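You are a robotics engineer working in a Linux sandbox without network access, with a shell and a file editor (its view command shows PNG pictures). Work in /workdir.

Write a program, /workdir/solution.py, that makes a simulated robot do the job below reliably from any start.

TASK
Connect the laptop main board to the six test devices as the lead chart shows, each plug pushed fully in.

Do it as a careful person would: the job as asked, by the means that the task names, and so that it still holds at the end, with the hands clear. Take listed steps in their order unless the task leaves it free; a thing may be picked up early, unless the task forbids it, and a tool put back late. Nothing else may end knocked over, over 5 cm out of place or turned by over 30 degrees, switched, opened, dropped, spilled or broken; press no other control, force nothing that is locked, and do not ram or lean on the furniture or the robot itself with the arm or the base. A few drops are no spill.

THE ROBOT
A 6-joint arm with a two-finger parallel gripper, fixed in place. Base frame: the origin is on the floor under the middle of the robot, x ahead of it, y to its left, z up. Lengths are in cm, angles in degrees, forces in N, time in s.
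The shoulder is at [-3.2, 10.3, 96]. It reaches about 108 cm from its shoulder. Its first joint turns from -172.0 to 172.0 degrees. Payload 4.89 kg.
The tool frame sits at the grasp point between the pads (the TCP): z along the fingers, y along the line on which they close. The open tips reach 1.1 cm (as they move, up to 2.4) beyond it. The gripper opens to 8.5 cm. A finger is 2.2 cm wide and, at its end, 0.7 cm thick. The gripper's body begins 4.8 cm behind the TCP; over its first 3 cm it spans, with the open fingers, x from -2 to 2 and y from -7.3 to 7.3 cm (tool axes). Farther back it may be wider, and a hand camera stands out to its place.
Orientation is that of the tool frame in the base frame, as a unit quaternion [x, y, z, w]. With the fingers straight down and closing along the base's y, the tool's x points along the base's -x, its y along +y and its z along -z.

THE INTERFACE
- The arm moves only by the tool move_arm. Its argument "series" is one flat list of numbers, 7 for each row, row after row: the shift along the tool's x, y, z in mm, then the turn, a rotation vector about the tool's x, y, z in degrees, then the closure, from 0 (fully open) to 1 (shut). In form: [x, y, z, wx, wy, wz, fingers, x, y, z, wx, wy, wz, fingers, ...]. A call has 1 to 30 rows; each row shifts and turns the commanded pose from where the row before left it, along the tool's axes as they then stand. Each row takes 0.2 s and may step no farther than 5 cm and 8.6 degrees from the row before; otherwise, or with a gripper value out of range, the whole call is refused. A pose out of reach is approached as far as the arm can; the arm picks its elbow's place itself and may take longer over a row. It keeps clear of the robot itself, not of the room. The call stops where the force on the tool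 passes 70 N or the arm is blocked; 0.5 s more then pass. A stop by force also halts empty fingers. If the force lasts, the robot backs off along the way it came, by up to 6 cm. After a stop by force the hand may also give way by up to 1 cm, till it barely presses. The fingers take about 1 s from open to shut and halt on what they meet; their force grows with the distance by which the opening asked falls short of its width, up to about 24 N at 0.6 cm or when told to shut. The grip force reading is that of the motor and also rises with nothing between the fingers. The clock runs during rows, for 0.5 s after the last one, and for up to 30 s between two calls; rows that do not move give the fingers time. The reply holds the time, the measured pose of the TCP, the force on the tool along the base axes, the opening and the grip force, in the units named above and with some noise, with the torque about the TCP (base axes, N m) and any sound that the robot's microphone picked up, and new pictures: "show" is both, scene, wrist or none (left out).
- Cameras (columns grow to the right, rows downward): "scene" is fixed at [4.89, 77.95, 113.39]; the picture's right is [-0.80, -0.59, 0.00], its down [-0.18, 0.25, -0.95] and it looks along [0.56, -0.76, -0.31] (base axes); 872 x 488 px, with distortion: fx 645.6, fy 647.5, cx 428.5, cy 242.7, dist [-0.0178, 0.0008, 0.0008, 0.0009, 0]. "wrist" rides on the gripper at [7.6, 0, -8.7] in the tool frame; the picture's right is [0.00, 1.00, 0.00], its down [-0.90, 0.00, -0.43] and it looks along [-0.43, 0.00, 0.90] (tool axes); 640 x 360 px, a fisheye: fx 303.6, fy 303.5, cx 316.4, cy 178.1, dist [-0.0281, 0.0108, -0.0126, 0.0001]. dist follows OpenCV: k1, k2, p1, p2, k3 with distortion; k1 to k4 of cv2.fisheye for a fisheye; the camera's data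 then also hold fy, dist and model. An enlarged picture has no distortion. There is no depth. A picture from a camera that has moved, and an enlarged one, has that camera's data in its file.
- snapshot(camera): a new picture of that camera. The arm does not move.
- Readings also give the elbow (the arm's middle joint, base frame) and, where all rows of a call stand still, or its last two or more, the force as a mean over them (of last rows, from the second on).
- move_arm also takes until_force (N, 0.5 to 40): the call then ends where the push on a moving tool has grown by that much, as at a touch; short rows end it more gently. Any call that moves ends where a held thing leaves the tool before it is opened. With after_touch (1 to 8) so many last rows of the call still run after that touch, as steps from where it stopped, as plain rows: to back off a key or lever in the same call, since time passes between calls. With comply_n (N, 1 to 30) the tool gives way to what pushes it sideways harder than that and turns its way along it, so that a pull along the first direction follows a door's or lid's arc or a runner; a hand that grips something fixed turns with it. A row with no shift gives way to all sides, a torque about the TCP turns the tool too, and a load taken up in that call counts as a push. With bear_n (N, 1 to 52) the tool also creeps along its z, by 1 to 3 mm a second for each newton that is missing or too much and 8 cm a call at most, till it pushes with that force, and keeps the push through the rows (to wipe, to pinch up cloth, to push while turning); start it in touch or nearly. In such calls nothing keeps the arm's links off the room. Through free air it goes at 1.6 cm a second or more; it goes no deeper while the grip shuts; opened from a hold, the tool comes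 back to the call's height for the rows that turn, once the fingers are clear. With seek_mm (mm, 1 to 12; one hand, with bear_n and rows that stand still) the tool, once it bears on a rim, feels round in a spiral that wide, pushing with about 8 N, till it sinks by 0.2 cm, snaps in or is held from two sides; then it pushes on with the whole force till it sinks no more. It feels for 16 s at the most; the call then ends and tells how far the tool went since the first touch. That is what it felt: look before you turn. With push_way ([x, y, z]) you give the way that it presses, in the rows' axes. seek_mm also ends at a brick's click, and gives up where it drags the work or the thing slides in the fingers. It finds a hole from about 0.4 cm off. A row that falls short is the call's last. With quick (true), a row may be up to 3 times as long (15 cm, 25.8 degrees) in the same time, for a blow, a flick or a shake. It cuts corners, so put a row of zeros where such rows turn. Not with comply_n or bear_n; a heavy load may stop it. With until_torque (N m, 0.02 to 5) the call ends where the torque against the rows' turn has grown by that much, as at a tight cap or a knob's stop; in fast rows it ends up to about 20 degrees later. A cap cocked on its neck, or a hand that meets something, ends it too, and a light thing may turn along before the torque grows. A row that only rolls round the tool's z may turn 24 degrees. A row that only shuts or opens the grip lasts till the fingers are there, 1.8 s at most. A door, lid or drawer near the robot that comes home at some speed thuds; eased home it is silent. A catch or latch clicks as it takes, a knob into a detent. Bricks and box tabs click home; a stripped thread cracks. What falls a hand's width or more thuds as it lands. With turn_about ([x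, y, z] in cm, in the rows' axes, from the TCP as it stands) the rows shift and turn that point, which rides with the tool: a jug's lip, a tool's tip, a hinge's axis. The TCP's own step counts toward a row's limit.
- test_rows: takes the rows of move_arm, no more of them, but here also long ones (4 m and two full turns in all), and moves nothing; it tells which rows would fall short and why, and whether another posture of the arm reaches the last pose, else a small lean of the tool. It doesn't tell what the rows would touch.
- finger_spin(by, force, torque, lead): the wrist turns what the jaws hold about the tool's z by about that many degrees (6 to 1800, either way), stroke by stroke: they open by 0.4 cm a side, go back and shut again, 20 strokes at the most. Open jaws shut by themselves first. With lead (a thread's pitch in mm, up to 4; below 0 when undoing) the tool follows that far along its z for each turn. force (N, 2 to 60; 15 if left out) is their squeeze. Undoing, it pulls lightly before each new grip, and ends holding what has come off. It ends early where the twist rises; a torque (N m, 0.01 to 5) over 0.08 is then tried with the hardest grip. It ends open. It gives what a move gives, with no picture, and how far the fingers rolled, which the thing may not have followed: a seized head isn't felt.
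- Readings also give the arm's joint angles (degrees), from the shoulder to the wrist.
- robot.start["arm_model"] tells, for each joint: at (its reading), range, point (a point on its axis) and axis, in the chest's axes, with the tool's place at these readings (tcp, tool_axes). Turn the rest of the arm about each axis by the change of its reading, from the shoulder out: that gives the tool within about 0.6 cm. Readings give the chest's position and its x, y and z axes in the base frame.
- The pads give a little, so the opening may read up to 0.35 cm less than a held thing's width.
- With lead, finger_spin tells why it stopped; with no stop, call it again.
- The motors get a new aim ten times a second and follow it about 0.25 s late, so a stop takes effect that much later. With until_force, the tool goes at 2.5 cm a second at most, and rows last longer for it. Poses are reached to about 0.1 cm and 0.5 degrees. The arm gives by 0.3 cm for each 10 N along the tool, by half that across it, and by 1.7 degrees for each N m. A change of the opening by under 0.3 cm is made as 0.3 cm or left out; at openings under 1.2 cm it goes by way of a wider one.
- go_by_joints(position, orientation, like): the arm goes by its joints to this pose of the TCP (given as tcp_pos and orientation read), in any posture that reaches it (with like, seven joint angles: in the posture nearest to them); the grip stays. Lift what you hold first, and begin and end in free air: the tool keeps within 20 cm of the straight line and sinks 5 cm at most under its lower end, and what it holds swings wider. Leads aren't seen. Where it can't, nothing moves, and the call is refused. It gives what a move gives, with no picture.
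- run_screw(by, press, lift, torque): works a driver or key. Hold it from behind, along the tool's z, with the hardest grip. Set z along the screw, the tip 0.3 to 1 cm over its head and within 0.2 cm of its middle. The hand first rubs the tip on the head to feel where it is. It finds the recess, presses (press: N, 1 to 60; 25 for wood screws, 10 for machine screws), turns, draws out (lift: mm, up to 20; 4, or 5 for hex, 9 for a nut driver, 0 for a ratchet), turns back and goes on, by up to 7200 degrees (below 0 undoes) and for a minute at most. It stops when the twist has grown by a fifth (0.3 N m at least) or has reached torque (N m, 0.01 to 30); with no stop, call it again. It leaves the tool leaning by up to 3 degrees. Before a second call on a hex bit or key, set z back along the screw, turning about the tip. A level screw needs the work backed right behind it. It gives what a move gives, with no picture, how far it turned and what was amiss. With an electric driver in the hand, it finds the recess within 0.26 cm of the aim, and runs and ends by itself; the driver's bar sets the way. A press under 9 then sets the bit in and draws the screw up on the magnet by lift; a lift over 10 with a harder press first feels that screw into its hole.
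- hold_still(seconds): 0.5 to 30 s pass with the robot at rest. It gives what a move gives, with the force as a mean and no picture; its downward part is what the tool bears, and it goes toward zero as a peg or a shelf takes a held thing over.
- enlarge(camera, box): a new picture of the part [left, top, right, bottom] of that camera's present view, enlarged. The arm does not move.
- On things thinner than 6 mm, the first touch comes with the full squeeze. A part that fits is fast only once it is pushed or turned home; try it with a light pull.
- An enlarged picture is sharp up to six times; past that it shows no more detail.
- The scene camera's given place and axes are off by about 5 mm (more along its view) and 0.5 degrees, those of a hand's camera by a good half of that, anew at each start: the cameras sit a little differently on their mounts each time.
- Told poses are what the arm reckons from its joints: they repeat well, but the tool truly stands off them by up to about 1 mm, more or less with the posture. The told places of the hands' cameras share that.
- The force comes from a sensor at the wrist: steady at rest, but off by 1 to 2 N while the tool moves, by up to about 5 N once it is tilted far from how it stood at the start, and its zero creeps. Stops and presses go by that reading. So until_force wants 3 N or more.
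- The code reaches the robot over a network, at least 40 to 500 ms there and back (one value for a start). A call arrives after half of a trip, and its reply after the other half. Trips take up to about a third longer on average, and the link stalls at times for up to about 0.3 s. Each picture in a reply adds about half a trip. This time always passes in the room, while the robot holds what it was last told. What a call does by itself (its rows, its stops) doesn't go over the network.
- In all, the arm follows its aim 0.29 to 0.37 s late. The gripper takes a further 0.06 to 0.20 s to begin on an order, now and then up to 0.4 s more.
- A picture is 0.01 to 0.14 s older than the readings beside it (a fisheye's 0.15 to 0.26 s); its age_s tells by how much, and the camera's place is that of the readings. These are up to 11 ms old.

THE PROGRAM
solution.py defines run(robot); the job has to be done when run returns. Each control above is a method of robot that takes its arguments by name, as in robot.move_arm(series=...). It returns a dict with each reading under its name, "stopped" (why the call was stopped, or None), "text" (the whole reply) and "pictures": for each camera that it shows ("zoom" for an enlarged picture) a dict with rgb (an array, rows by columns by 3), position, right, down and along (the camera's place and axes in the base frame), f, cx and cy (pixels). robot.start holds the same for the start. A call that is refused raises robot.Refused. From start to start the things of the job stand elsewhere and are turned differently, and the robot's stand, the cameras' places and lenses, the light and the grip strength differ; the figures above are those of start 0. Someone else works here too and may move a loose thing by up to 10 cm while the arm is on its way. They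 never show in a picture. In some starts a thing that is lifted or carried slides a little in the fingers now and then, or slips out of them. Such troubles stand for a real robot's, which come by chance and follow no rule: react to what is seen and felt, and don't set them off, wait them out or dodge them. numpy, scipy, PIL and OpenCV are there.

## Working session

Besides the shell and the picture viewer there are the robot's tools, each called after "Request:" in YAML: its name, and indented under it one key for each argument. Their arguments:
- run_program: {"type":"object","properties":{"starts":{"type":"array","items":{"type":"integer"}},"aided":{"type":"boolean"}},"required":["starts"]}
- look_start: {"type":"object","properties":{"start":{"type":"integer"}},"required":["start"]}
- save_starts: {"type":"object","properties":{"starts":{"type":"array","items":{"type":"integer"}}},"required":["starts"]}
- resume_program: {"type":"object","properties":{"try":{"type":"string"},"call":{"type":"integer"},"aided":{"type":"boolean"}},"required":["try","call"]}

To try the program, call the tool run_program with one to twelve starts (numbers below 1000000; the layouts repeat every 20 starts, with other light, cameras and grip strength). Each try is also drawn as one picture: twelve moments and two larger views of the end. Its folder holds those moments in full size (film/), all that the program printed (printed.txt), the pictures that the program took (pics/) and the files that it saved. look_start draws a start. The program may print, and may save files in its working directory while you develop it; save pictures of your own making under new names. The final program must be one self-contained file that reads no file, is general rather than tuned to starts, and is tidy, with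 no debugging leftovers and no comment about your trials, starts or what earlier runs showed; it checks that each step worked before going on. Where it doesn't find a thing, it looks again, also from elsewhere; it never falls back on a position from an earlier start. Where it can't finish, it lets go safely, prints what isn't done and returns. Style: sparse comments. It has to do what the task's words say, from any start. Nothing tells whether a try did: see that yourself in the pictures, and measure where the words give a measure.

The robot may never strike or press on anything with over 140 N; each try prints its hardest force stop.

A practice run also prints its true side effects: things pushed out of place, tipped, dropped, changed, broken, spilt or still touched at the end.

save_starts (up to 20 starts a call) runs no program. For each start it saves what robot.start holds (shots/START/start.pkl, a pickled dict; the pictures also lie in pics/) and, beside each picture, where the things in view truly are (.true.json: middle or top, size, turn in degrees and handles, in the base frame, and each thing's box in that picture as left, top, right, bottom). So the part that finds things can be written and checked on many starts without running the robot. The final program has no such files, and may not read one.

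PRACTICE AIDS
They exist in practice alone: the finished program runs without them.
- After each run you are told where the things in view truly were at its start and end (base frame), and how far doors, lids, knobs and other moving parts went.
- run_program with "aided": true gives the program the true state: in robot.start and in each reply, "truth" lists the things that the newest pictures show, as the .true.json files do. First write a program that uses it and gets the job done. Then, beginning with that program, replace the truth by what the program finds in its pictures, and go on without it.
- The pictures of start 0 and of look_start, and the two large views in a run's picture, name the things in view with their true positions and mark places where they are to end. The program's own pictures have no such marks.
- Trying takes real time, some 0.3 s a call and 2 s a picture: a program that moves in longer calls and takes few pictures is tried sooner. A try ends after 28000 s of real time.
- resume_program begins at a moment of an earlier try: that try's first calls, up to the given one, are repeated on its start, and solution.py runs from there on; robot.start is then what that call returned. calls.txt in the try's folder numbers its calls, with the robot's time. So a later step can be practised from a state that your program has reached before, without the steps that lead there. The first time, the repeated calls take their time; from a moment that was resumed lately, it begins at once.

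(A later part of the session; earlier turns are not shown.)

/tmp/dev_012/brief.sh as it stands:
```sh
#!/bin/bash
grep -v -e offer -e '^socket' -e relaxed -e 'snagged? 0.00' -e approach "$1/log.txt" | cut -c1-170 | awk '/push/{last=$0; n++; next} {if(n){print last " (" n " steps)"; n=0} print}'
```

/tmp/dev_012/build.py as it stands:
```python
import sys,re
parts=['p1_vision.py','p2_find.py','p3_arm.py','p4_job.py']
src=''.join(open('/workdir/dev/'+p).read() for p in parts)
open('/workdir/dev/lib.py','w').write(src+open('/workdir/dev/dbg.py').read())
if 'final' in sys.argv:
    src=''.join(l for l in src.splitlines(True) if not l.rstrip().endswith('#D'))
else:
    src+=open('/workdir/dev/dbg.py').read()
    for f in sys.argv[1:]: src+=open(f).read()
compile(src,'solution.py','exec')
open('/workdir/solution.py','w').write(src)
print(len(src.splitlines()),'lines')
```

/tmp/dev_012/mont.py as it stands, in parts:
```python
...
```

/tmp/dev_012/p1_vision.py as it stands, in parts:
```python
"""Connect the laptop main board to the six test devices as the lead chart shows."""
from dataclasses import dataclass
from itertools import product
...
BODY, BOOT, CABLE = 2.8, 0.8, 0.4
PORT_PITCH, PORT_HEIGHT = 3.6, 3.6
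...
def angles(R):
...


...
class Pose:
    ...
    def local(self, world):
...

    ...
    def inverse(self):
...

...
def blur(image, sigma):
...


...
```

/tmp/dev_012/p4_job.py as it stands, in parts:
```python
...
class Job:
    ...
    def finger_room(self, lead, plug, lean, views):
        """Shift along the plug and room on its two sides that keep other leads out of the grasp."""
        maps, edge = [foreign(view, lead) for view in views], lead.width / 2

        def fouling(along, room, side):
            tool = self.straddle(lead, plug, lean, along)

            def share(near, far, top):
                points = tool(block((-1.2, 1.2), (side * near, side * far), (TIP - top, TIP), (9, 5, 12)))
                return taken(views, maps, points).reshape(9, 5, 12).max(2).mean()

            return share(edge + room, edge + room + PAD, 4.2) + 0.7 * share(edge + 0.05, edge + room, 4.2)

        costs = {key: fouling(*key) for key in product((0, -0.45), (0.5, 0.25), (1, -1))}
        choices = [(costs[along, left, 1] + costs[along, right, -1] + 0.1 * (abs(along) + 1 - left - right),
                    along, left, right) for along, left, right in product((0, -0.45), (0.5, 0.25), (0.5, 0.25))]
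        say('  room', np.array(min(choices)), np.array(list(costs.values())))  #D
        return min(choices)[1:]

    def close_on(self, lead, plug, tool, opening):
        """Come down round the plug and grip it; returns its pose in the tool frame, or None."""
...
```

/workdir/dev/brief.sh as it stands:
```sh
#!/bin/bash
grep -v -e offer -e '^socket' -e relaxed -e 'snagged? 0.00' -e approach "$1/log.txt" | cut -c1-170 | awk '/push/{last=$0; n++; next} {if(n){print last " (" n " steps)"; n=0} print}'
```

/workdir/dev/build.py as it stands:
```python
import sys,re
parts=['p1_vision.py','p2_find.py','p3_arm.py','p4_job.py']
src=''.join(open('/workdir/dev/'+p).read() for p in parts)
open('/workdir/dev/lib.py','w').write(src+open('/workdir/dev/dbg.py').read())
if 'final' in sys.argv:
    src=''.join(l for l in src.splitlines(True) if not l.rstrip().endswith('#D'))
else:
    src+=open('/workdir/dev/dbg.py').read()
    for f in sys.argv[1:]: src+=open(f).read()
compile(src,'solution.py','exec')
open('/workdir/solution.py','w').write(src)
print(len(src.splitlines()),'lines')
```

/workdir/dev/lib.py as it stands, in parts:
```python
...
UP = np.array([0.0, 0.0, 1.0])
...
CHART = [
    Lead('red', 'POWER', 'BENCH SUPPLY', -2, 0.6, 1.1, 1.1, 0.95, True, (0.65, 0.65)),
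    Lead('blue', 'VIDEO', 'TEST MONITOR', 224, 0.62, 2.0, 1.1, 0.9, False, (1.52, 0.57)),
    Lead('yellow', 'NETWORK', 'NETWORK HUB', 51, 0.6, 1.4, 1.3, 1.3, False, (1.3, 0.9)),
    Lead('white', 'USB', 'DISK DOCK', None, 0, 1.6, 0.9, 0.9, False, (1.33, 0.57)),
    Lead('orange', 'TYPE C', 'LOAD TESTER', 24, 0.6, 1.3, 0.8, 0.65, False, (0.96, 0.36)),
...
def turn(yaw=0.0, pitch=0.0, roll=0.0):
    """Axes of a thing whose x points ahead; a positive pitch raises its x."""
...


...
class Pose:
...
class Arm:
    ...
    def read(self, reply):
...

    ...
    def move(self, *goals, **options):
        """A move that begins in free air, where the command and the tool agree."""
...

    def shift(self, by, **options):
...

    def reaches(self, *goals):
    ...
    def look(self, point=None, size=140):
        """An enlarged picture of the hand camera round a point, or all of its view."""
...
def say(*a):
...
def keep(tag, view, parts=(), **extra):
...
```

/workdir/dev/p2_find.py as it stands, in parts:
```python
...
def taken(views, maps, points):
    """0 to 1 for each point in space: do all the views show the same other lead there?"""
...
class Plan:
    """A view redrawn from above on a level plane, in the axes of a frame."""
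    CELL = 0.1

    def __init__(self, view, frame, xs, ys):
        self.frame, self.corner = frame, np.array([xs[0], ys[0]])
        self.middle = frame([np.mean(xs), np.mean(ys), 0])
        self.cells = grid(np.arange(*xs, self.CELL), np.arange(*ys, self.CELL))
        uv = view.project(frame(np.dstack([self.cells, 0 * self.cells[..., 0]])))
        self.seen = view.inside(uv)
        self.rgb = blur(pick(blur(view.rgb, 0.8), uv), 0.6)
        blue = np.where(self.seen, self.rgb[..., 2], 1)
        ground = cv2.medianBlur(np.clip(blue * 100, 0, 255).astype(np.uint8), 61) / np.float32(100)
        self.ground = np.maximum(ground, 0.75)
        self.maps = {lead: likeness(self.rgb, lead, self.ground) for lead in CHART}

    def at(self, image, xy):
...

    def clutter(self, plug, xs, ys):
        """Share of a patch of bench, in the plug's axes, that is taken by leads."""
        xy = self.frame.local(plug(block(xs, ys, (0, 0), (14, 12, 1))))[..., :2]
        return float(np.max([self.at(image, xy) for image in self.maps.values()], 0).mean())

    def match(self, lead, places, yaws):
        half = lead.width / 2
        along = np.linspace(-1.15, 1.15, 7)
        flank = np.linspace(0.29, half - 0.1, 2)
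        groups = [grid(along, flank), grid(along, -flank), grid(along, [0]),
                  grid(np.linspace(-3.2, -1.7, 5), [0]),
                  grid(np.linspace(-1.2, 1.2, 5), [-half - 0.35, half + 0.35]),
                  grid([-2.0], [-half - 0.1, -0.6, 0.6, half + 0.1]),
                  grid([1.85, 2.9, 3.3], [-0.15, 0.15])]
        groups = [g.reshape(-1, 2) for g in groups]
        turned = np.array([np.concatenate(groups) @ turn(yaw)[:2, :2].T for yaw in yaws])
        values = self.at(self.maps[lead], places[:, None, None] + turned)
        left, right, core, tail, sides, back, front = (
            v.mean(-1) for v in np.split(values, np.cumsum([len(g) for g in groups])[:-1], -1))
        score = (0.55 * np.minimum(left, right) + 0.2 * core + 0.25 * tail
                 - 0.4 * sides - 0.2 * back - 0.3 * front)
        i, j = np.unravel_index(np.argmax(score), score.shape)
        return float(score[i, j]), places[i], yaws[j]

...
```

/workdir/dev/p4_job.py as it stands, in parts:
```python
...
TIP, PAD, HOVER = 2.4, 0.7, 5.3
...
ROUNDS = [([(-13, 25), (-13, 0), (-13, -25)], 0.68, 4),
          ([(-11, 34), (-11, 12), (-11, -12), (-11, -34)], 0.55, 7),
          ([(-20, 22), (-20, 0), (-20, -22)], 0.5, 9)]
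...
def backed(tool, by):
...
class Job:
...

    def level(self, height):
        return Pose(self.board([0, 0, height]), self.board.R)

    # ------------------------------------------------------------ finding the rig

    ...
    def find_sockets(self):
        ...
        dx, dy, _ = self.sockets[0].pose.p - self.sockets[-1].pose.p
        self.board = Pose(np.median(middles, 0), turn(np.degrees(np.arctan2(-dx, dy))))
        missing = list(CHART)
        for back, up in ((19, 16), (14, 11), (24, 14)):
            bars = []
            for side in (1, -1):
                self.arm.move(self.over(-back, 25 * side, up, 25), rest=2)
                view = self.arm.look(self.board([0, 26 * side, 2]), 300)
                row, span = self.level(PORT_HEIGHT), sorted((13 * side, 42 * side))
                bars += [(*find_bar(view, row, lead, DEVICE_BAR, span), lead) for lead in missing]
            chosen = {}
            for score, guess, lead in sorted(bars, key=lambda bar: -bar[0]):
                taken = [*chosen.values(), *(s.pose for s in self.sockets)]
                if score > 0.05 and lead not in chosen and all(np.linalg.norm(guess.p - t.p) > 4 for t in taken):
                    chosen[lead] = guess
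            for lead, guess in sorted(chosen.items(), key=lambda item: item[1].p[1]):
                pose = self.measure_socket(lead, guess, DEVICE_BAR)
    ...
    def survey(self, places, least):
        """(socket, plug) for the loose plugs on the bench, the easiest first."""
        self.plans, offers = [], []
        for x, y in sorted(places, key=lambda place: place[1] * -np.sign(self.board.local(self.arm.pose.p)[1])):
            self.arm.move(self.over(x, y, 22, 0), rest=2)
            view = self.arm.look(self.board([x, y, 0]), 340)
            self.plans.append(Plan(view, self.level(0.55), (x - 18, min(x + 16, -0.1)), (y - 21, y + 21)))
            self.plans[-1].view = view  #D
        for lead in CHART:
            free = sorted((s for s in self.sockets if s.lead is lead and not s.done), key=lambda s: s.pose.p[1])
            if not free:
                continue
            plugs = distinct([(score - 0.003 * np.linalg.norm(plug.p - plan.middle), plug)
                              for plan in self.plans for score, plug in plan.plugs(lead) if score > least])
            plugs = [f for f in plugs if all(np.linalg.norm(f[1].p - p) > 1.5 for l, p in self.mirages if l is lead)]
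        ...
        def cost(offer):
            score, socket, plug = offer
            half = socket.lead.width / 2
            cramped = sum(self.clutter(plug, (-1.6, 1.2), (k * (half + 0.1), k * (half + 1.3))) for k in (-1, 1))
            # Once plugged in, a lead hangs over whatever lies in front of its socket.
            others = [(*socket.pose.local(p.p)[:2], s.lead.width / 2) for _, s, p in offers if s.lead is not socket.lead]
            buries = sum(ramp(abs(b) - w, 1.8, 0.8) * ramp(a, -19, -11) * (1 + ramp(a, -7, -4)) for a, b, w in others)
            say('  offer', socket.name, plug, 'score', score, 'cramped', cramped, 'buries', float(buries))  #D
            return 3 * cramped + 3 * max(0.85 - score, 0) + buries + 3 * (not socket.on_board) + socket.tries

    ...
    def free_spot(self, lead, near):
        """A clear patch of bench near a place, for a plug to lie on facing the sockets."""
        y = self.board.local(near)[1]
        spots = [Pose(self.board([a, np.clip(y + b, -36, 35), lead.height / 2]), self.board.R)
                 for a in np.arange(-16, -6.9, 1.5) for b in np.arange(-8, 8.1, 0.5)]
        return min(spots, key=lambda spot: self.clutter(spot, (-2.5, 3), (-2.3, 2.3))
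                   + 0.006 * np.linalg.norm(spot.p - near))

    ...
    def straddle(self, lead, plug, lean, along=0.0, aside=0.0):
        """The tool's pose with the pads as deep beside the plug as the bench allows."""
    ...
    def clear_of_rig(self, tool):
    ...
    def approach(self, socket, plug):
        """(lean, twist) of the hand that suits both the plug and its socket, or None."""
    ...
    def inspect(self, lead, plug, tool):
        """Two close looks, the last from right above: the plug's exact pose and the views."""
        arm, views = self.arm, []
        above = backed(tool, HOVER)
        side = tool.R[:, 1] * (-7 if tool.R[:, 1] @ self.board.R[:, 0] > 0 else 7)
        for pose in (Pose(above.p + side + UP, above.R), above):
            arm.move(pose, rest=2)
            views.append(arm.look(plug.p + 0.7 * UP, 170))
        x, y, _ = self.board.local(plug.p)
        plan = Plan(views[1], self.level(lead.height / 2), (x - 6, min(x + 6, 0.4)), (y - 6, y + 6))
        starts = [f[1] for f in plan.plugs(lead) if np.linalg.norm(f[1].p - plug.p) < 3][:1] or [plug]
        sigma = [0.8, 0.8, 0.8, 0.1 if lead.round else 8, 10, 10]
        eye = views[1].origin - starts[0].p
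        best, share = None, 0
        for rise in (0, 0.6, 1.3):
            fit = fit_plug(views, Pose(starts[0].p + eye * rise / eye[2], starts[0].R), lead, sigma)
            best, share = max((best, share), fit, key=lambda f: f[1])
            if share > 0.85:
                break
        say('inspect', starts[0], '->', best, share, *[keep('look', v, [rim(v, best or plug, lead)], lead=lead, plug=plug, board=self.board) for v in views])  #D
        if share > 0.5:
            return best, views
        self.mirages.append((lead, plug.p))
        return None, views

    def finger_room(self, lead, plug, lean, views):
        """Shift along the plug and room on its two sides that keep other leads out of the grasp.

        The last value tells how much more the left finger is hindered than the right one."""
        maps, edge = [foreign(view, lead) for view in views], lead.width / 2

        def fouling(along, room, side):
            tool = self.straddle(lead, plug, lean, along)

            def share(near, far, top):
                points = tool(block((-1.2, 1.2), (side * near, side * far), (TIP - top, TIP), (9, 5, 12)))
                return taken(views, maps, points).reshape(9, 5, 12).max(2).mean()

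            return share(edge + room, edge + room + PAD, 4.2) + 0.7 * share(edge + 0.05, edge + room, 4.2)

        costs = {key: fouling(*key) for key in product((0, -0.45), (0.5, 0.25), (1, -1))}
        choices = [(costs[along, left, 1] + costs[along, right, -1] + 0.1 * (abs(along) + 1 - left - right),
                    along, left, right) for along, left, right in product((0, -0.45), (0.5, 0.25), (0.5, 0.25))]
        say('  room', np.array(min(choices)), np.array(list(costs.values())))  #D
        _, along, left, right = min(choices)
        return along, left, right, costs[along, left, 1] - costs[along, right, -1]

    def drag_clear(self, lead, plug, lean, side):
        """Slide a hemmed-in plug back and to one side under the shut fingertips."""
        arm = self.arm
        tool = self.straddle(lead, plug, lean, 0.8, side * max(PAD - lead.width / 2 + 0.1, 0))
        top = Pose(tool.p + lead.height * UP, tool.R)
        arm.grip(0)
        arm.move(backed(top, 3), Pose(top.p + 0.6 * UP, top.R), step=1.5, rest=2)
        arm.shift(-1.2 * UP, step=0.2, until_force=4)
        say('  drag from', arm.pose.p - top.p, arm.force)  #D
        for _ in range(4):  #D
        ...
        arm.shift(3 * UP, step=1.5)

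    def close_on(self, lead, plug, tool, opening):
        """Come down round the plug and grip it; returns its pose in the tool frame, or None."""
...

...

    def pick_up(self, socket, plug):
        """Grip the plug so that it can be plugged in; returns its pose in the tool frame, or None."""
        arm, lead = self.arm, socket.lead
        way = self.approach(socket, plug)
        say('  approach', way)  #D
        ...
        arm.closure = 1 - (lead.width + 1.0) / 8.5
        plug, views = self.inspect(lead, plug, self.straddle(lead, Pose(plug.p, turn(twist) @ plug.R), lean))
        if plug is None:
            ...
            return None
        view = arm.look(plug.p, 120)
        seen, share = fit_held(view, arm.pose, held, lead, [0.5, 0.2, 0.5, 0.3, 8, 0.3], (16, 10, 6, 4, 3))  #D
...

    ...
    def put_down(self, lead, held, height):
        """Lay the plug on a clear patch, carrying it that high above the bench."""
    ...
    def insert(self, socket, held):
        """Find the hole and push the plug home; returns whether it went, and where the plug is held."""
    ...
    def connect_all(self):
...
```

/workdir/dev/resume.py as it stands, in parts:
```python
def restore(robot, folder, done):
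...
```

View /workdir/v/a.png

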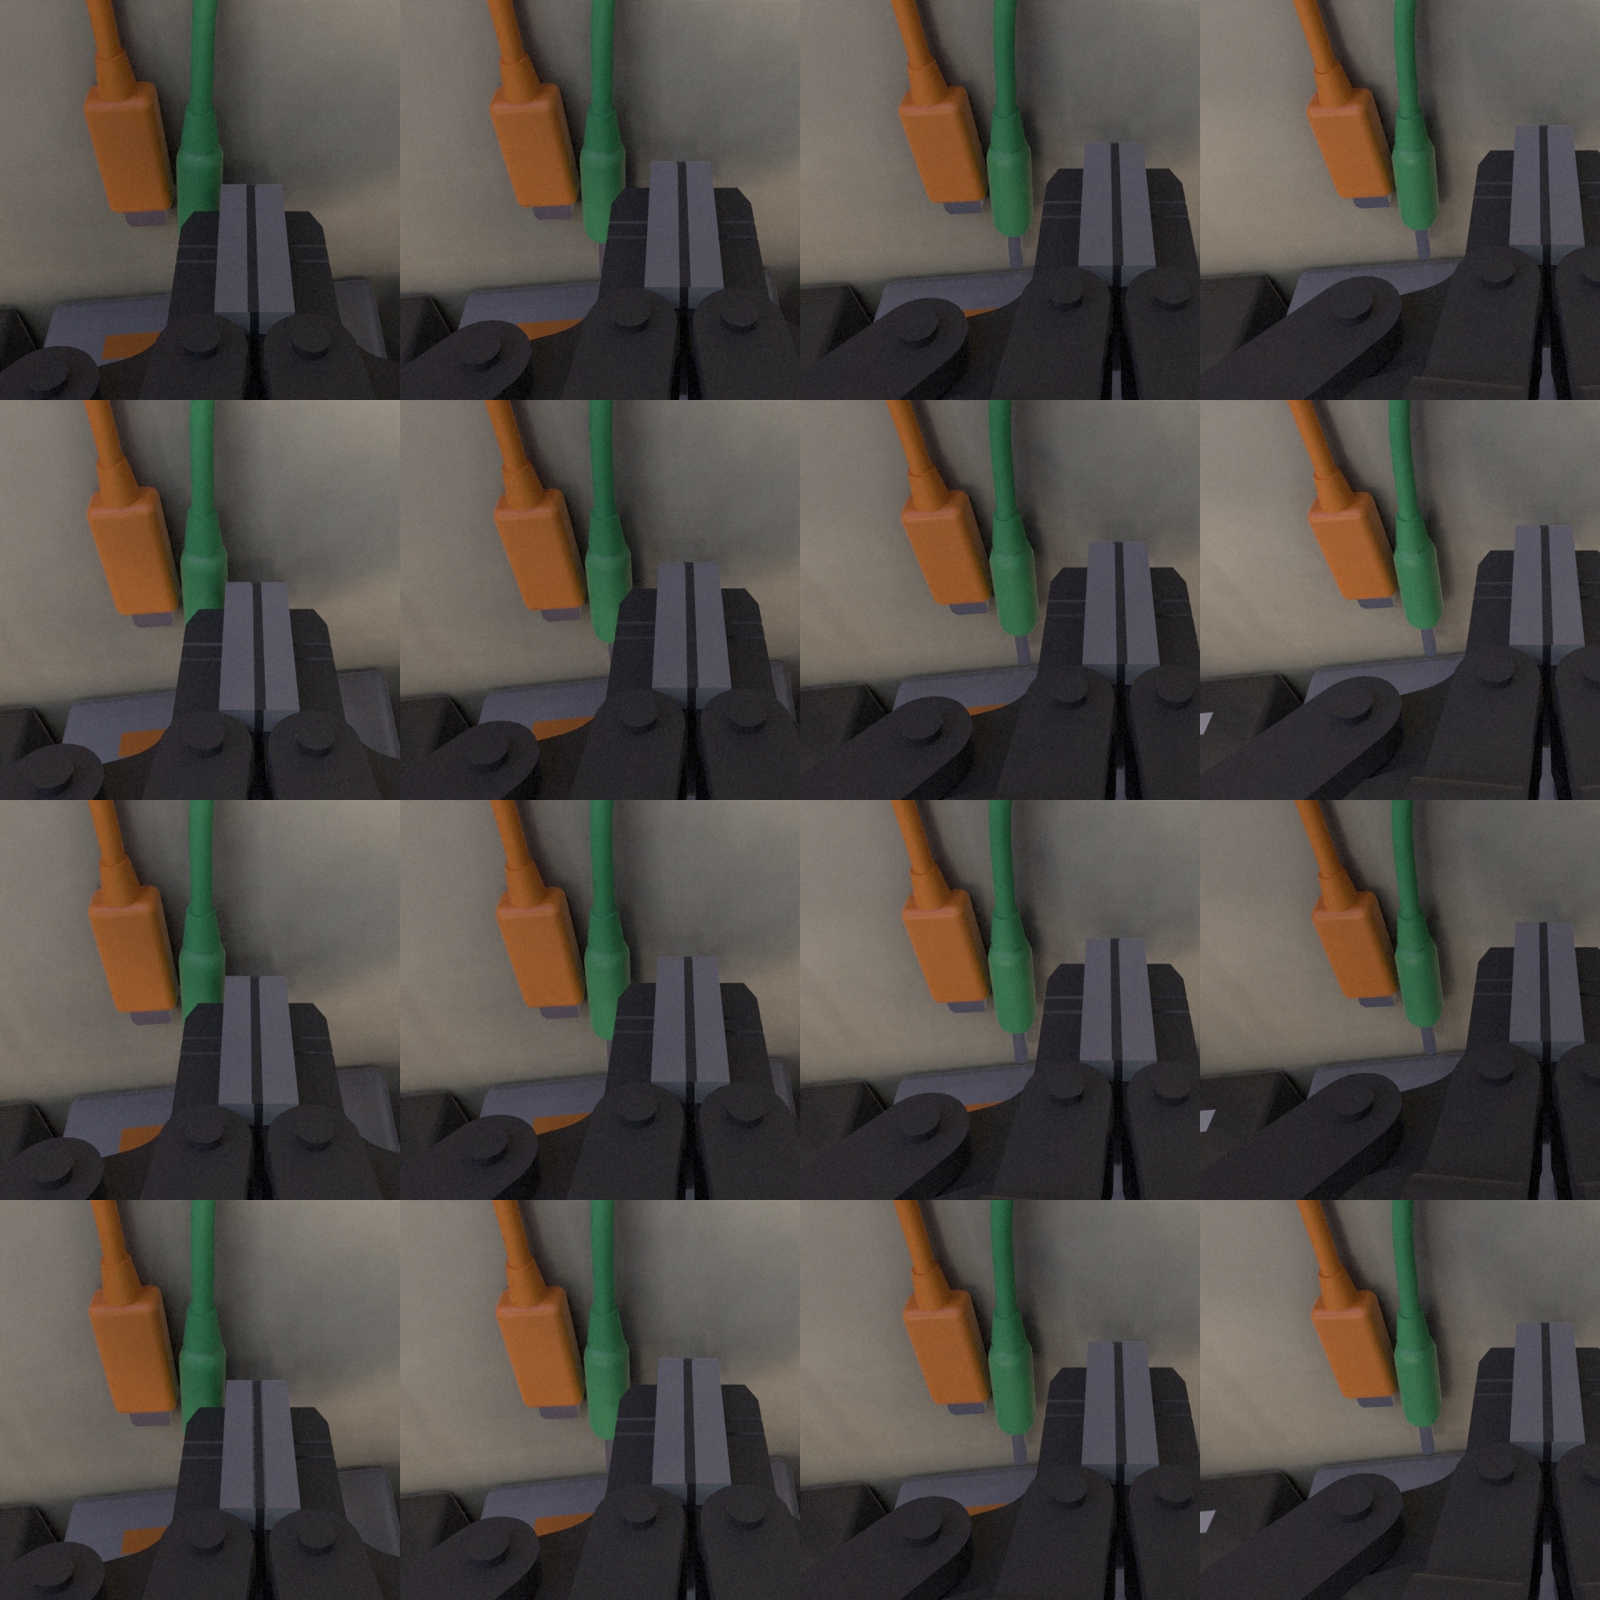

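```bash
cd /workdir && python3 - <<'E'
p='dev/p4_job.py'; s=open(p).read()
s=s.replace("""        say('  drag from',""","""        arm.shift(-0.13 * UP, rest=2)
        say('  drag from',""")
open(p,'w').write(s)
E
cat > /tmp/r1.py <<'E'


def run(robot):
    job = restore(robot, '012_start9', lambda n: n not in ('AUDIO', 'LOAD TESTER', 'DISK DOCK'))
    arm = job.arm
    green, orange = CHART[5], CHART[4]
    g = Pose(np.array([75.47, -7.99, 74.49]), turn(-7.1, -2))
    o = Pose(np.array([74.27, -9.25, 74.36]), turn(-1.6, -1))
    job.drag_clear(green, g, 13, 1)
    arm.shift(3 * UP, rest=2); keep('drag', arm.look(g.p, 170))
    job.drag_clear(orange, o, 13, -1)
    arm.shift(3 * UP, rest=2); keep('drag', arm.look(g.p, 170))
E
python3 dev/build.py dev/resume.py /tmp/r1.py
```

```text
1105 lines
```

Request:
resume_program:
  try: "012_start9"
  call: 403

```text
start 9: the program ran to its end; ended at 569 s after 31 calls; force stops 0; side effects: none; picture: runs/014_start9/film.png
truly, at the start (base frame, cm): red test lead middle [64.1, 28.0, 74.3]; red plug middle [71.9, 27.3, 74.5], turned -58.0 degrees; red plug middle [67.7, 34.0, 74.5], turned -58.0 degrees; blue test lead middle [57.2, 36.1, 74.2]; blue plug middle [65.4, 24.2, 74.5], turned -101.0 degrees; blue plug middle [69.3, 44.1, 74.5], turned -101.0 degrees; yellow test lead middle [56.2, 34.6, 74.2]; yellow plug middle [72.2, 20.0, 74.6], turned -83.0 degrees; yellow plug middle [68.4, 52.4, 74.6], turned -83.0 degrees; white test lead middle [52.1, 1.3, 73.4]; white plug middle [68.0, 15.5, 74.4], turned -98.0 degrees; white plug middle [63.7, -16.8, 74.4], turned -98.0 degrees; orange test lead middle [61.7, -2.1, 74.2]; orange plug middle [69.1, 10.2, 74.4], turned -76.0 degrees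; orange plug middle [74.1, -9.4, 74.4], turned -76.0 degrees; green test lead middle [64.7, 0.1, 74.3]
truly, at the end (base frame, cm): red test lead middle [71.4, 30.9, 77.0]; red plug middle [77.7, 26.2, 77.6], turned -90.0 degrees; red plug middle [77.7, 34.2, 77.6], turned -90.0 degrees; blue test lead middle [67.6, 32.7, 75.6]; blue plug middle [77.6, 22.6, 77.6], turned -90.0 degrees; blue plug middle [77.6, 42.9, 77.6], turned -90.0 degrees; yellow test lead middle [63.7, 34.6, 75.2]; yellow plug middle [77.8, 19.0, 77.6], turned -90.0 degrees; yellow plug middle [77.8, 51.6, 77.7], turned -90.0 degrees; white test lead middle [57.0, 1.0, 74.7]; white plug middle [77.7, 15.4, 77.6], turned -90.0 degrees; white plug middle [63.7, -16.8, 74.4], turned -98.0 degrees; orange test lead middle [65.8, 1.8, 75.0]; orange plug middle [77.5, 11.8, 77.6], turned -90.0 degrees; orange plug middle [73.8, -10.0, 74.4], turned -97.0 degrees; green test lead middle [70.4, -3.0, 75.7]
truly, parts that move: brown flat box right lid wing turns from 90 (shut) to 0 (open) degrees: 0 at the start, 0 to 0 on the way, 0 at the end
```

```bash
cd /workdir && dev/brief.sh runs/014_start9 | head -90; python3 dev/mont.py v/a.png 5 320 $(ls runs/014_start9/*drag.jpg | head -16)
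```

```text
STOP stopped in row 7: the force on the tool changed by as much as was asked; the commanded pose now lies on the row's line, as far along as the tool got [75.79 -7.74 77.
  drag from [ 0.03 -0.13 -0.07] [0.1  1.72 2.11]
  drag [-0.37  0.55 -0.09] [ 1.15 -0.35  2.14] d001_drag
  drag [-0.81  1.25 -0.2 ] [0.89 0.49 1.02] d002_drag
  drag [-1.28  1.88 -0.17] [ 0.33  1.14 -0.54] d003_drag
  drag [-1.66  2.59 -0.19] [ 0.4   1.06 -0.42] d004_drag
STOP stopped in row 7: the force on the tool changed by as much as was asked; the commanded pose now lies on the row's line, as far along as the tool got [74.43 -9.46 77.
  drag from [-0.04 -0.05 -0.07] [0.25 1.18 2.59]
  drag [-0.61 -0.53 -0.07] [0.49 2.66 3.01] d006_drag
  drag [-1.02 -1.29 -0.04] [2.34 2.91 4.59] d007_drag
  drag [-1.57 -1.86 -0.24] [ 0.45  1.42 -0.21] d008_drag
  drag [-2.03 -2.44 -0.23] [ 0.49  1.32 -0.16] d009_drag
```

View /workdir/v/a.png

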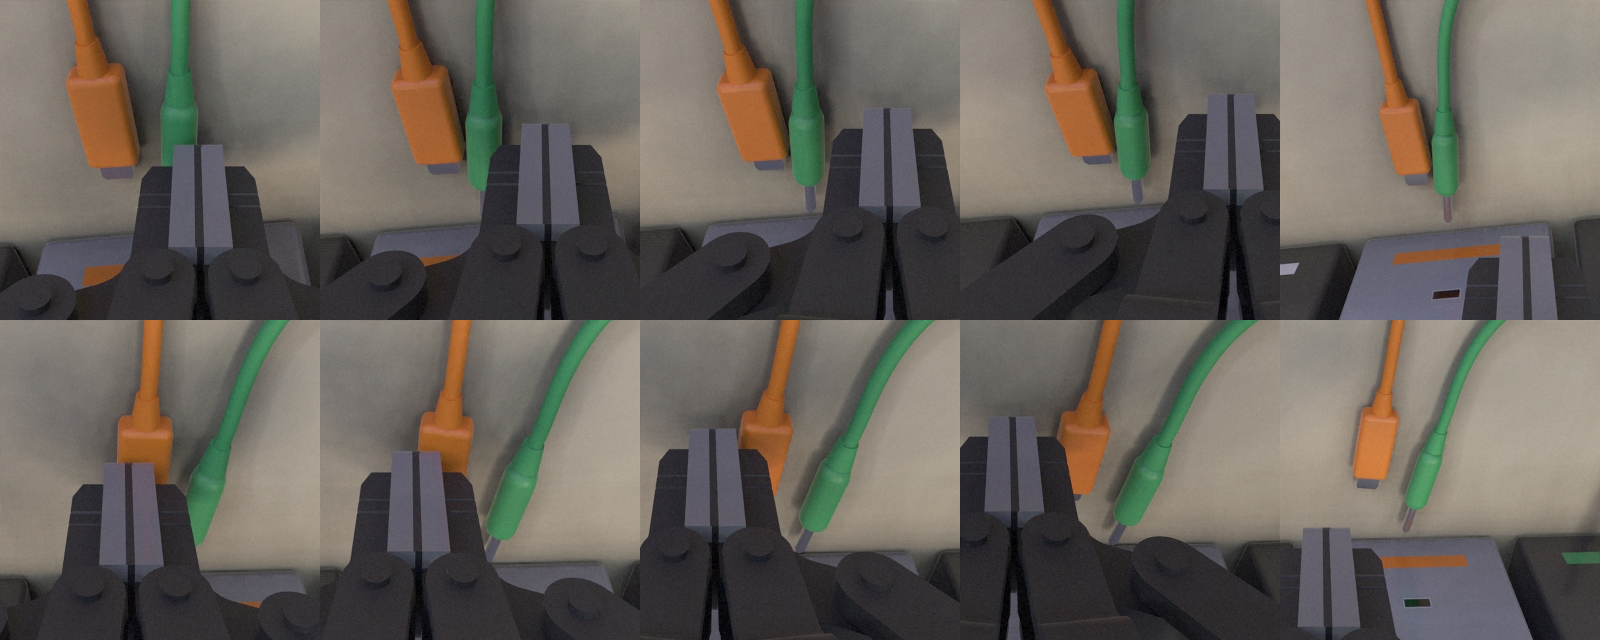

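```bash
cd /workdir && cat > dev/ed.py <<'E'
class Ed:
    def __init__(self, p): self.p='/workdir/dev/'+p; self.s=open(self.p).read()
    def rep(self,a,b):
        assert self.s.count(a)==1,(self.s.count(a),a)
        self.s=self.s.replace(a,b)
    def cut(self,a,b,new):
        i=self.s.index(a); j=self.s.index(b,i)
        self.s=self.s[:i]+new+self.s[j:]
    def __enter__(self): return self
    def __exit__(self,t,*a):
        if t is None: open(self.p,'w').write(self.s)
E
python3 - <<'E'
import sys; sys.path.insert(0,'dev')
from ed import Ed
with Ed('p1_vision.py') as e:
    e.rep("from dataclasses import dataclass","from dataclasses import dataclass, replace")
with Ed('p2_find.py') as e:
    e.rep("    def match(self, lead",'''    def cable(self, lead, plug):
        """Poses along the cable behind a plug, each with its x towards the plug."""
        image, poses = blur(self.maps[lead], 1.5), []
        xy = self.frame.local(plug([-BODY / 2 - BOOT, 0, 0]))[:2]
        yaw = angles(self.frame.R.T @ plug.R)[0]
        for _ in range(10):
            yaws = yaw + np.arange(-24, 25, 3)
            rays = xy - np.array([np.outer(np.linspace(0.4, 1.2, 5), turn(a)[:2, 0]) for a in yaws])
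            yaw = yaws[np.argmax(self.at(image, rays).mean(1))]
            xy = xy - 0.5 * turn(yaw)[:2, 0]
            poses.append(self.frame * Pose(np.r_[xy, CABLE / 2 - self.height], turn(yaw)))
        return poses[1:]

    def match(self, lead''')
    e.rep("""    def __init__(self, view, frame, xs, ys):
        self.frame, self.corner = frame, np.array([xs[0], ys[0]])
        self.middle = frame([np.mean(xs), np.mean(ys), 0])
""","""    def __init__(self, view, board, height, xs, ys):
        self.frame = frame = Pose(board([0, 0, height]), board.R)
        self.height, self.corner = height, np.array([xs[0], ys[0]])
        self.middle = frame([np.mean(xs), np.mean(ys), 0])
""")
    e.rep('"""A view redrawn from above on a level plane, in the axes of a frame."""','"""A view redrawn from above, at a height over the bench and in the board\'s axes."""')
with Ed('p4_job.py') as e:
    e.rep("Plan(view, self.level(0.55),","Plan(view, self.board, 0.55,")
    e.rep("Plan(views[1], self.level(lead.height / 2),","Plan(views[1], self.board, lead.height / 2,")
    e.rep("""    def level(self, height):
        return Pose(self.board([0, 0, height]), self.board.R)

""","")
    e.rep("row, span = self.level(PORT_HEIGHT), sorted(","row, span = Pose(self.board.p + PORT_HEIGHT * UP, self.board.R), sorted(")
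    e.rep("""    def clutter(self, plug, xs, ys):
        plan = min(self.plans, key=lambda plan: np.linalg.norm(plan.middle - plug.p))
        return plan.clutter(plug, xs, ys)
""","""    def plan_at(self, pose):
        return min(self.plans, key=lambda plan: np.linalg.norm(plan.middle - pose.p))

    def cramped(self, pose, width):
        \"\"\"How much of the room that the fingers need beside a thing is taken.\"\"\"
        return sum(self.plan_at(pose).clutter(pose, (-1.5, 1.2), (k * (width / 2 + 0.2), k * (width / 2 + 1.3)))
                   for k in (-1, 1))
""")
    e.cut("            half = socket.lead.width / 2\n","            # Once plugged","            cramped = self.cramped(plug, socket.lead.width)\n")
    e.rep("key=lambda spot: self.clutter(spot,","key=lambda spot: self.plan_at(spot).clutter(spot,")
    e.rep('''        """Shift along the plug and room on its two sides that keep other leads out of the grasp.

        The last value tells how much more the left finger is hindered than the right one."""''',
    '''        """(hindrance, shift along the plug, room on its left and right) that keep other leads out of the grasp."""''')
    e.cut("        _, along, left, right = min(choices)","    def close_on(",'''        return min(choices)

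''')
    e.rep("    def pick_up(self",'''    def pull_clear(self, lead, plug):
        """Take a hemmed-in plug by its cable and lay it where there is room."""
        cable = replace(lead, width=CABLE, height=CABLE)
        grasps = [(self.cramped(pose, CABLE) + 0.03 * k, pose, self.straddle(cable, pose, 5))
                  for k, pose in enumerate(self.plan_at(plug).cable(lead, plug))]
        say('  cable', *[f'{g[0]:.2f}' for g in grasps])  #D
        for _, pose, tool in sorted(grasps, key=lambda grasp: grasp[0]):
            if self.clear_of_rig(tool) and self.arm.reaches(backed(tool, HOVER), tool):
                self.arm.move(backed(tool, HOVER + 2), rest=2)
                keep('cable', self.arm.look(pose.p, 200), [pose([[0, 0, 0], [1, 0, 0], [-1, 0, 0]])])  #D
                if self.close_on(cable, pose, tool, CABLE + 1.1) is not None:
                    keep('cable', self.arm.look(pose.p, 200))  #D
                    self.put_down(cable, self.arm.pose.inverse() * plug, 0.7)
                    keep('cable', self.arm.look(self.arm.pose([0, 0, 8]), 250))  #D
                return

    def pick_up(self''')
    e.cut("        plug, views = self.inspect(lead, plug, self.straddle","        view = arm.look(plug.p, 120)",'''        plug, views = self.inspect(lead, rough, self.straddle(lead, Pose(rough.p, turn(twist) @ rough.R), lean))
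        if plug is None:
            return None
        socket.tries += 1
        hindrance, along, left, right = (0, 0, 1.3, 1.3) if twist else self.finger_room(lead, plug, lean, views)
        tool = self.straddle(lead, Pose(plug.p, turn(twist) @ plug.R), lean, along, (left - right) / 2)
        held = None
        if self.clear_of_rig(tool) and (hindrance < 0.7 or socket.tries % 2 == 0):
            held = self.close_on(lead, plug, tool, lead.width + left + right)
        if held is None:
            if (hindrance > 0.25 or socket.tries > 1) and np.linalg.norm(plug.p - rough.p) < 1:
                self.pull_clear(lead, rough)
            return None
''')
    e.rep("    def pick_up(self, socket, plug):","    def pick_up(self, socket, rough):")
    e.rep("way = self.approach(socket, plug)","way = self.approach(socket, rough)")
    e.rep("""            self.mirages.append((lead, plug.p))
            return None
        lean""","""            self.mirages.append((lead, rough.p))
            return None
        lean""")
E
cat > /tmp/r1.py <<'E'


def run(robot):
    job = restore(robot, '012_start9', lambda n: n not in ('AUDIO', 'LOAD TESTER'))
    del ROUNDS[1:]
    job.connect_all()
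    print([(s.name, s.done, s.tries) for s in job.sockets])
E
python3 dev/build.py dev/resume.py /tmp/r1.py
```

```text
1112 lines
```

Request:
resume_program:
  try: "012_start9"
  call: 403

```text
start 9: the program ran to its end; ended at 656 s after 89 calls; force stops 0; side effects: none; picture: runs/015_start9/film.png
truly, at the start (base frame, cm): red test lead middle [64.1, 28.0, 74.3]; red plug middle [71.9, 27.3, 74.5], turned -58.0 degrees; red plug middle [67.7, 34.0, 74.5], turned -58.0 degrees; blue test lead middle [57.2, 36.1, 74.2]; blue plug middle [65.4, 24.2, 74.5], turned -101.0 degrees; blue plug middle [69.3, 44.1, 74.5], turned -101.0 degrees; yellow test lead middle [56.2, 34.6, 74.2]; yellow plug middle [72.2, 20.0, 74.6], turned -83.0 degrees; yellow plug middle [68.4, 52.4, 74.6], turned -83.0 degrees; white test lead middle [52.1, 1.3, 73.4]; white plug middle [68.0, 15.5, 74.4], turned -98.0 degrees; white plug middle [63.7, -16.8, 74.4], turned -98.0 degrees; orange test lead middle [61.7, -2.1, 74.2]; orange plug middle [69.1, 10.2, 74.4], turned -76.0 degrees; orange plug middle [74.1, -9.4, 74.4], turned -76.0 degrees; green test lead middle [64.7, 0.1, 74.3]
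truly, at the end (base frame, cm): red test lead middle [71.4, 30.9, 77.0]; red plug middle [77.7, 26.2, 77.6], turned -90.0 degrees; red plug middle [77.7, 34.2, 77.6], turned -90.0 degrees; blue test lead middle [67.6, 32.7, 75.6]; blue plug middle [77.6, 22.6, 77.6], turned -90.0 degrees; blue plug middle [77.6, 42.9, 77.6], turned -90.0 degrees; yellow test lead middle [63.7, 34.6, 75.2]; yellow plug middle [77.8, 19.0, 77.6], turned -90.0 degrees; yellow plug middle [77.8, 51.6, 77.7], turned -90.0 degrees; white test lead middle [57.0, 1.0, 74.7]; white plug middle [77.7, 15.4, 77.6], turned -90.0 degrees; white plug middle [63.7, -16.8, 74.4], turned -98.0 degrees; orange test lead middle [67.6, 1.7, 75.6]; orange plug middle [77.5, 11.8, 77.6], turned -90.0 degrees; orange plug middle [77.5, -8.5, 77.6], turned -90.0 degrees; green test lead middle [73.8, 6.0, 76.9]
truly, parts that move: brown flat box right lid wing turns from 90 (shut) to 0 (open) degrees: 0 at the start, 0 to 0 on the way, 0 at the end
[('POWER', True, 0), ('VIDEO', True, 0), ('NETWORK', True, 0), ('USB', True, 0), ('TYPE C', True, 0), ('AUDIO', np.True_, 2), ('DISK DOCK', True, 0), ('LOAD TESTER', np.True_, 1), ('TEST SPEAKER', True, 0), ('BENCH SUPPLY', True, 0), ('TEST MONITOR', True, 0), ('NETWORK HUB', True, 0)]
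```

```bash
cd /workdir && dev/brief.sh runs/015_start9 | head -90; python3 dev/mont.py v/a.png 3 500 $(ls runs/015_start9/*cable.jpg | head -9)
```

```text
d001_plan d002_plan d003_plan
===== AUDIO green t 539.90
inspect [75.47 -8.01 74.4 ][-8.3 -0.   0. ] -> [75.44 -7.99 74.52][-6.9 -2.6  0. ] 0.90 d004_look d005_look
  room [ 0.88 -0.45  0.5   0.25] [0.   1.23 0.   0.98 0.   1.19 0.   0.81]
  cable 0.17 0.10 0.08 0.10 0.13 0.16 0.20 0.23 0.27
  down [ 0.01 -0.    0.04] [0.2 0.3 0.1] 1.48
  grip 0.32 35.10 [0.28 0.49 0.13]
  put down [71.89 -3.99 74.15][-0.3 -0.   0. ]
STOP stopped in row 2: the force on the tool changed by as much as was asked; the commanded pose now lies on the row's line, as far along as the tool got [67.53 -3.84 76.
d009_plan d010_plan d011_plan
===== AUDIO green t 571.00
inspect [70.67 -7.84 74.4 ][-28.3  -0.    0. ] -> [70.48 -7.72 74.48][-27.7  -0.6   0. ] 0.94 d012_look d013_look
  room [ 0.13 -0.45  0.5   0.25] [0.   0.23 0.   0.12 0.   0.14 0.   0.06]
  down [-0.01 -0.02  0.07] [0.  0.8 0.1] 1.59
  grip 0.92 34.60 [-0.03  0.98  0.07]
  at grip [-0.02  0.02 -0.02][-0.  -0.2 -0. ] 1.00 d014_grip
  in hand [-0.12  0.03 -0.01][0.  4.3 0. ] 1.00 d015_hand
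  snagged? 0.02
    push [-0.01  0.08] -0.02 [-19.12   0.08   3.46] True 0.92 (7 steps)
check AUDIO 0.00 [-0.   -0.01 -0.01][ 0.  0. -0.] 0.86 d016_check
d017_plan d018_plan d019_plan
===== LOAD TESTER orange t 620.50
inspect [74.56 -9.51 74.35][-4.3 -0.   0. ] -> [74.47 -9.5  74.32][-4.6 -1.   0.7] 1.00 d020_look d021_look
  room [0.  0.  0.5 0.5] [0. 0. 0. 0. 0. 0. 0. 0.]
  down [0.05 0.08 0.05] [-0.1  1.1  0. ] 2.28
  grip 1.32 34.30 [-0.05  0.97 -0.2 ]
  at grip [ 0.02  0.01 -0.02][-0.1  0.9  0.1] 1.00 d022_grip
  in hand [ 0.04  0.01 -0.03][-0.1  1.   0.1] 1.00 d023_hand
    push [-0.    0.02] -0.01 [-18.42   1.03   1.89] True 1.28 (5 steps)
check LOAD TESTER -0.06 [ 0.06  0.04 -0.02][-0.   0.1  0. ] 0.95 d024_check
```

View /workdir/v/a.png

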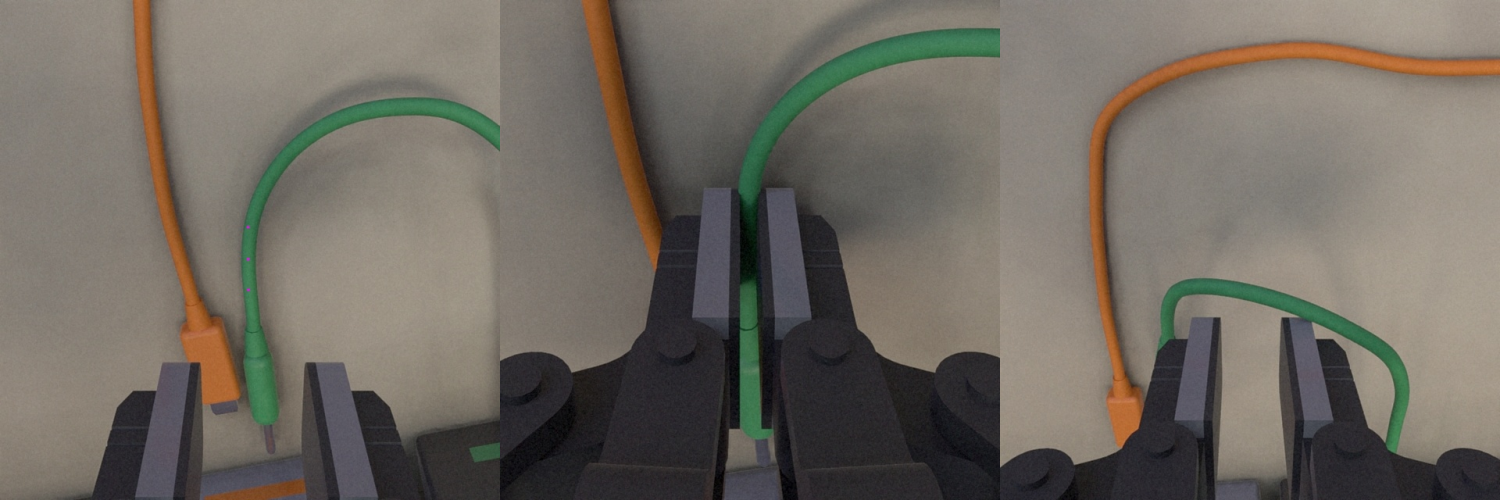

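```bash
cd /workdir && grep -h "^check \(POWER\|BENCH\|LOAD\)" runs/012_start{0,15,16,17}/log.txt; python3 dev/mont.py v/a.png 3 530 runs/012_start15/$(grep "^check POWER" runs/012_start15/log.txt | awk '{print $NF}').jpg runs/012_start15/$(grep "^check BENCH" runs/012_start15/log.txt | awk '{print $NF}').jpg runs/012_start0/$(grep "^check LOAD" runs/012_start0/log.txt | awk '{print $NF}').jpg runs/012_start0/$(grep "^check POWER" runs/012_start0/log.txt | awk '{print $NF}').jpg runs/012_start0/$(grep "^check AUDIO" runs/012_start0/log.txt | awk '{print $NF}').jpg runs/012_start0/$(grep "^check USB" runs/012_start0/log.txt | awk '{print $NF}').jpg
```

```text
check POWER 0.03 [-0.03  0.02 -0.01][-0.  -0.1 -0. ] 0.86 d019_check
check BENCH SUPPLY 0.11 [-0.11  0.04 -0.  ][-0.3  0.   0. ] 0.58 d055_check
check LOAD TESTER -0.00 [ 0.   -0.01 -0.  ][-0.   0.1 -0. ] 0.65 d079_check
check POWER 0.03 [-0.03 -0.02 -0.01][ 0.2 -0.1 -0. ] 0.57 d019_check
check BENCH SUPPLY 0.10 [-0.1   0.01 -0.  ][ 0.4 -0.  -0. ] 0.56 d055_check
check LOAD TESTER -0.05 [ 0.05 -0.03 -0.02][ 0.1 -0.3 -0.2] 0.74 d079_check
check POWER 0.04 [-0.04  0.02 -0.01][-0.2 -0.   0. ] 0.61 d043_check
check BENCH SUPPLY 0.08 [-0.08  0.01 -0.  ][-0.3  0.1  0. ] 0.60 d055_check
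check LOAD TESTER -0.06 [ 0.06 -0.   -0.02][ 0.  -0.4  0. ] 1.00 d079_check
check POWER -0.02 [ 0.02  0.02 -0.  ][-0.  -0.1  0. ] 0.56 d019_check
check BENCH SUPPLY 0.11 [-0.11  0.01  0.  ][-0.2  0.2  0. ] 0.57 d055_check
check LOAD TESTER -0.09 [ 0.09  0.03 -0.02][-0.1 -0.5  0. ] 0.95 d079_check
```

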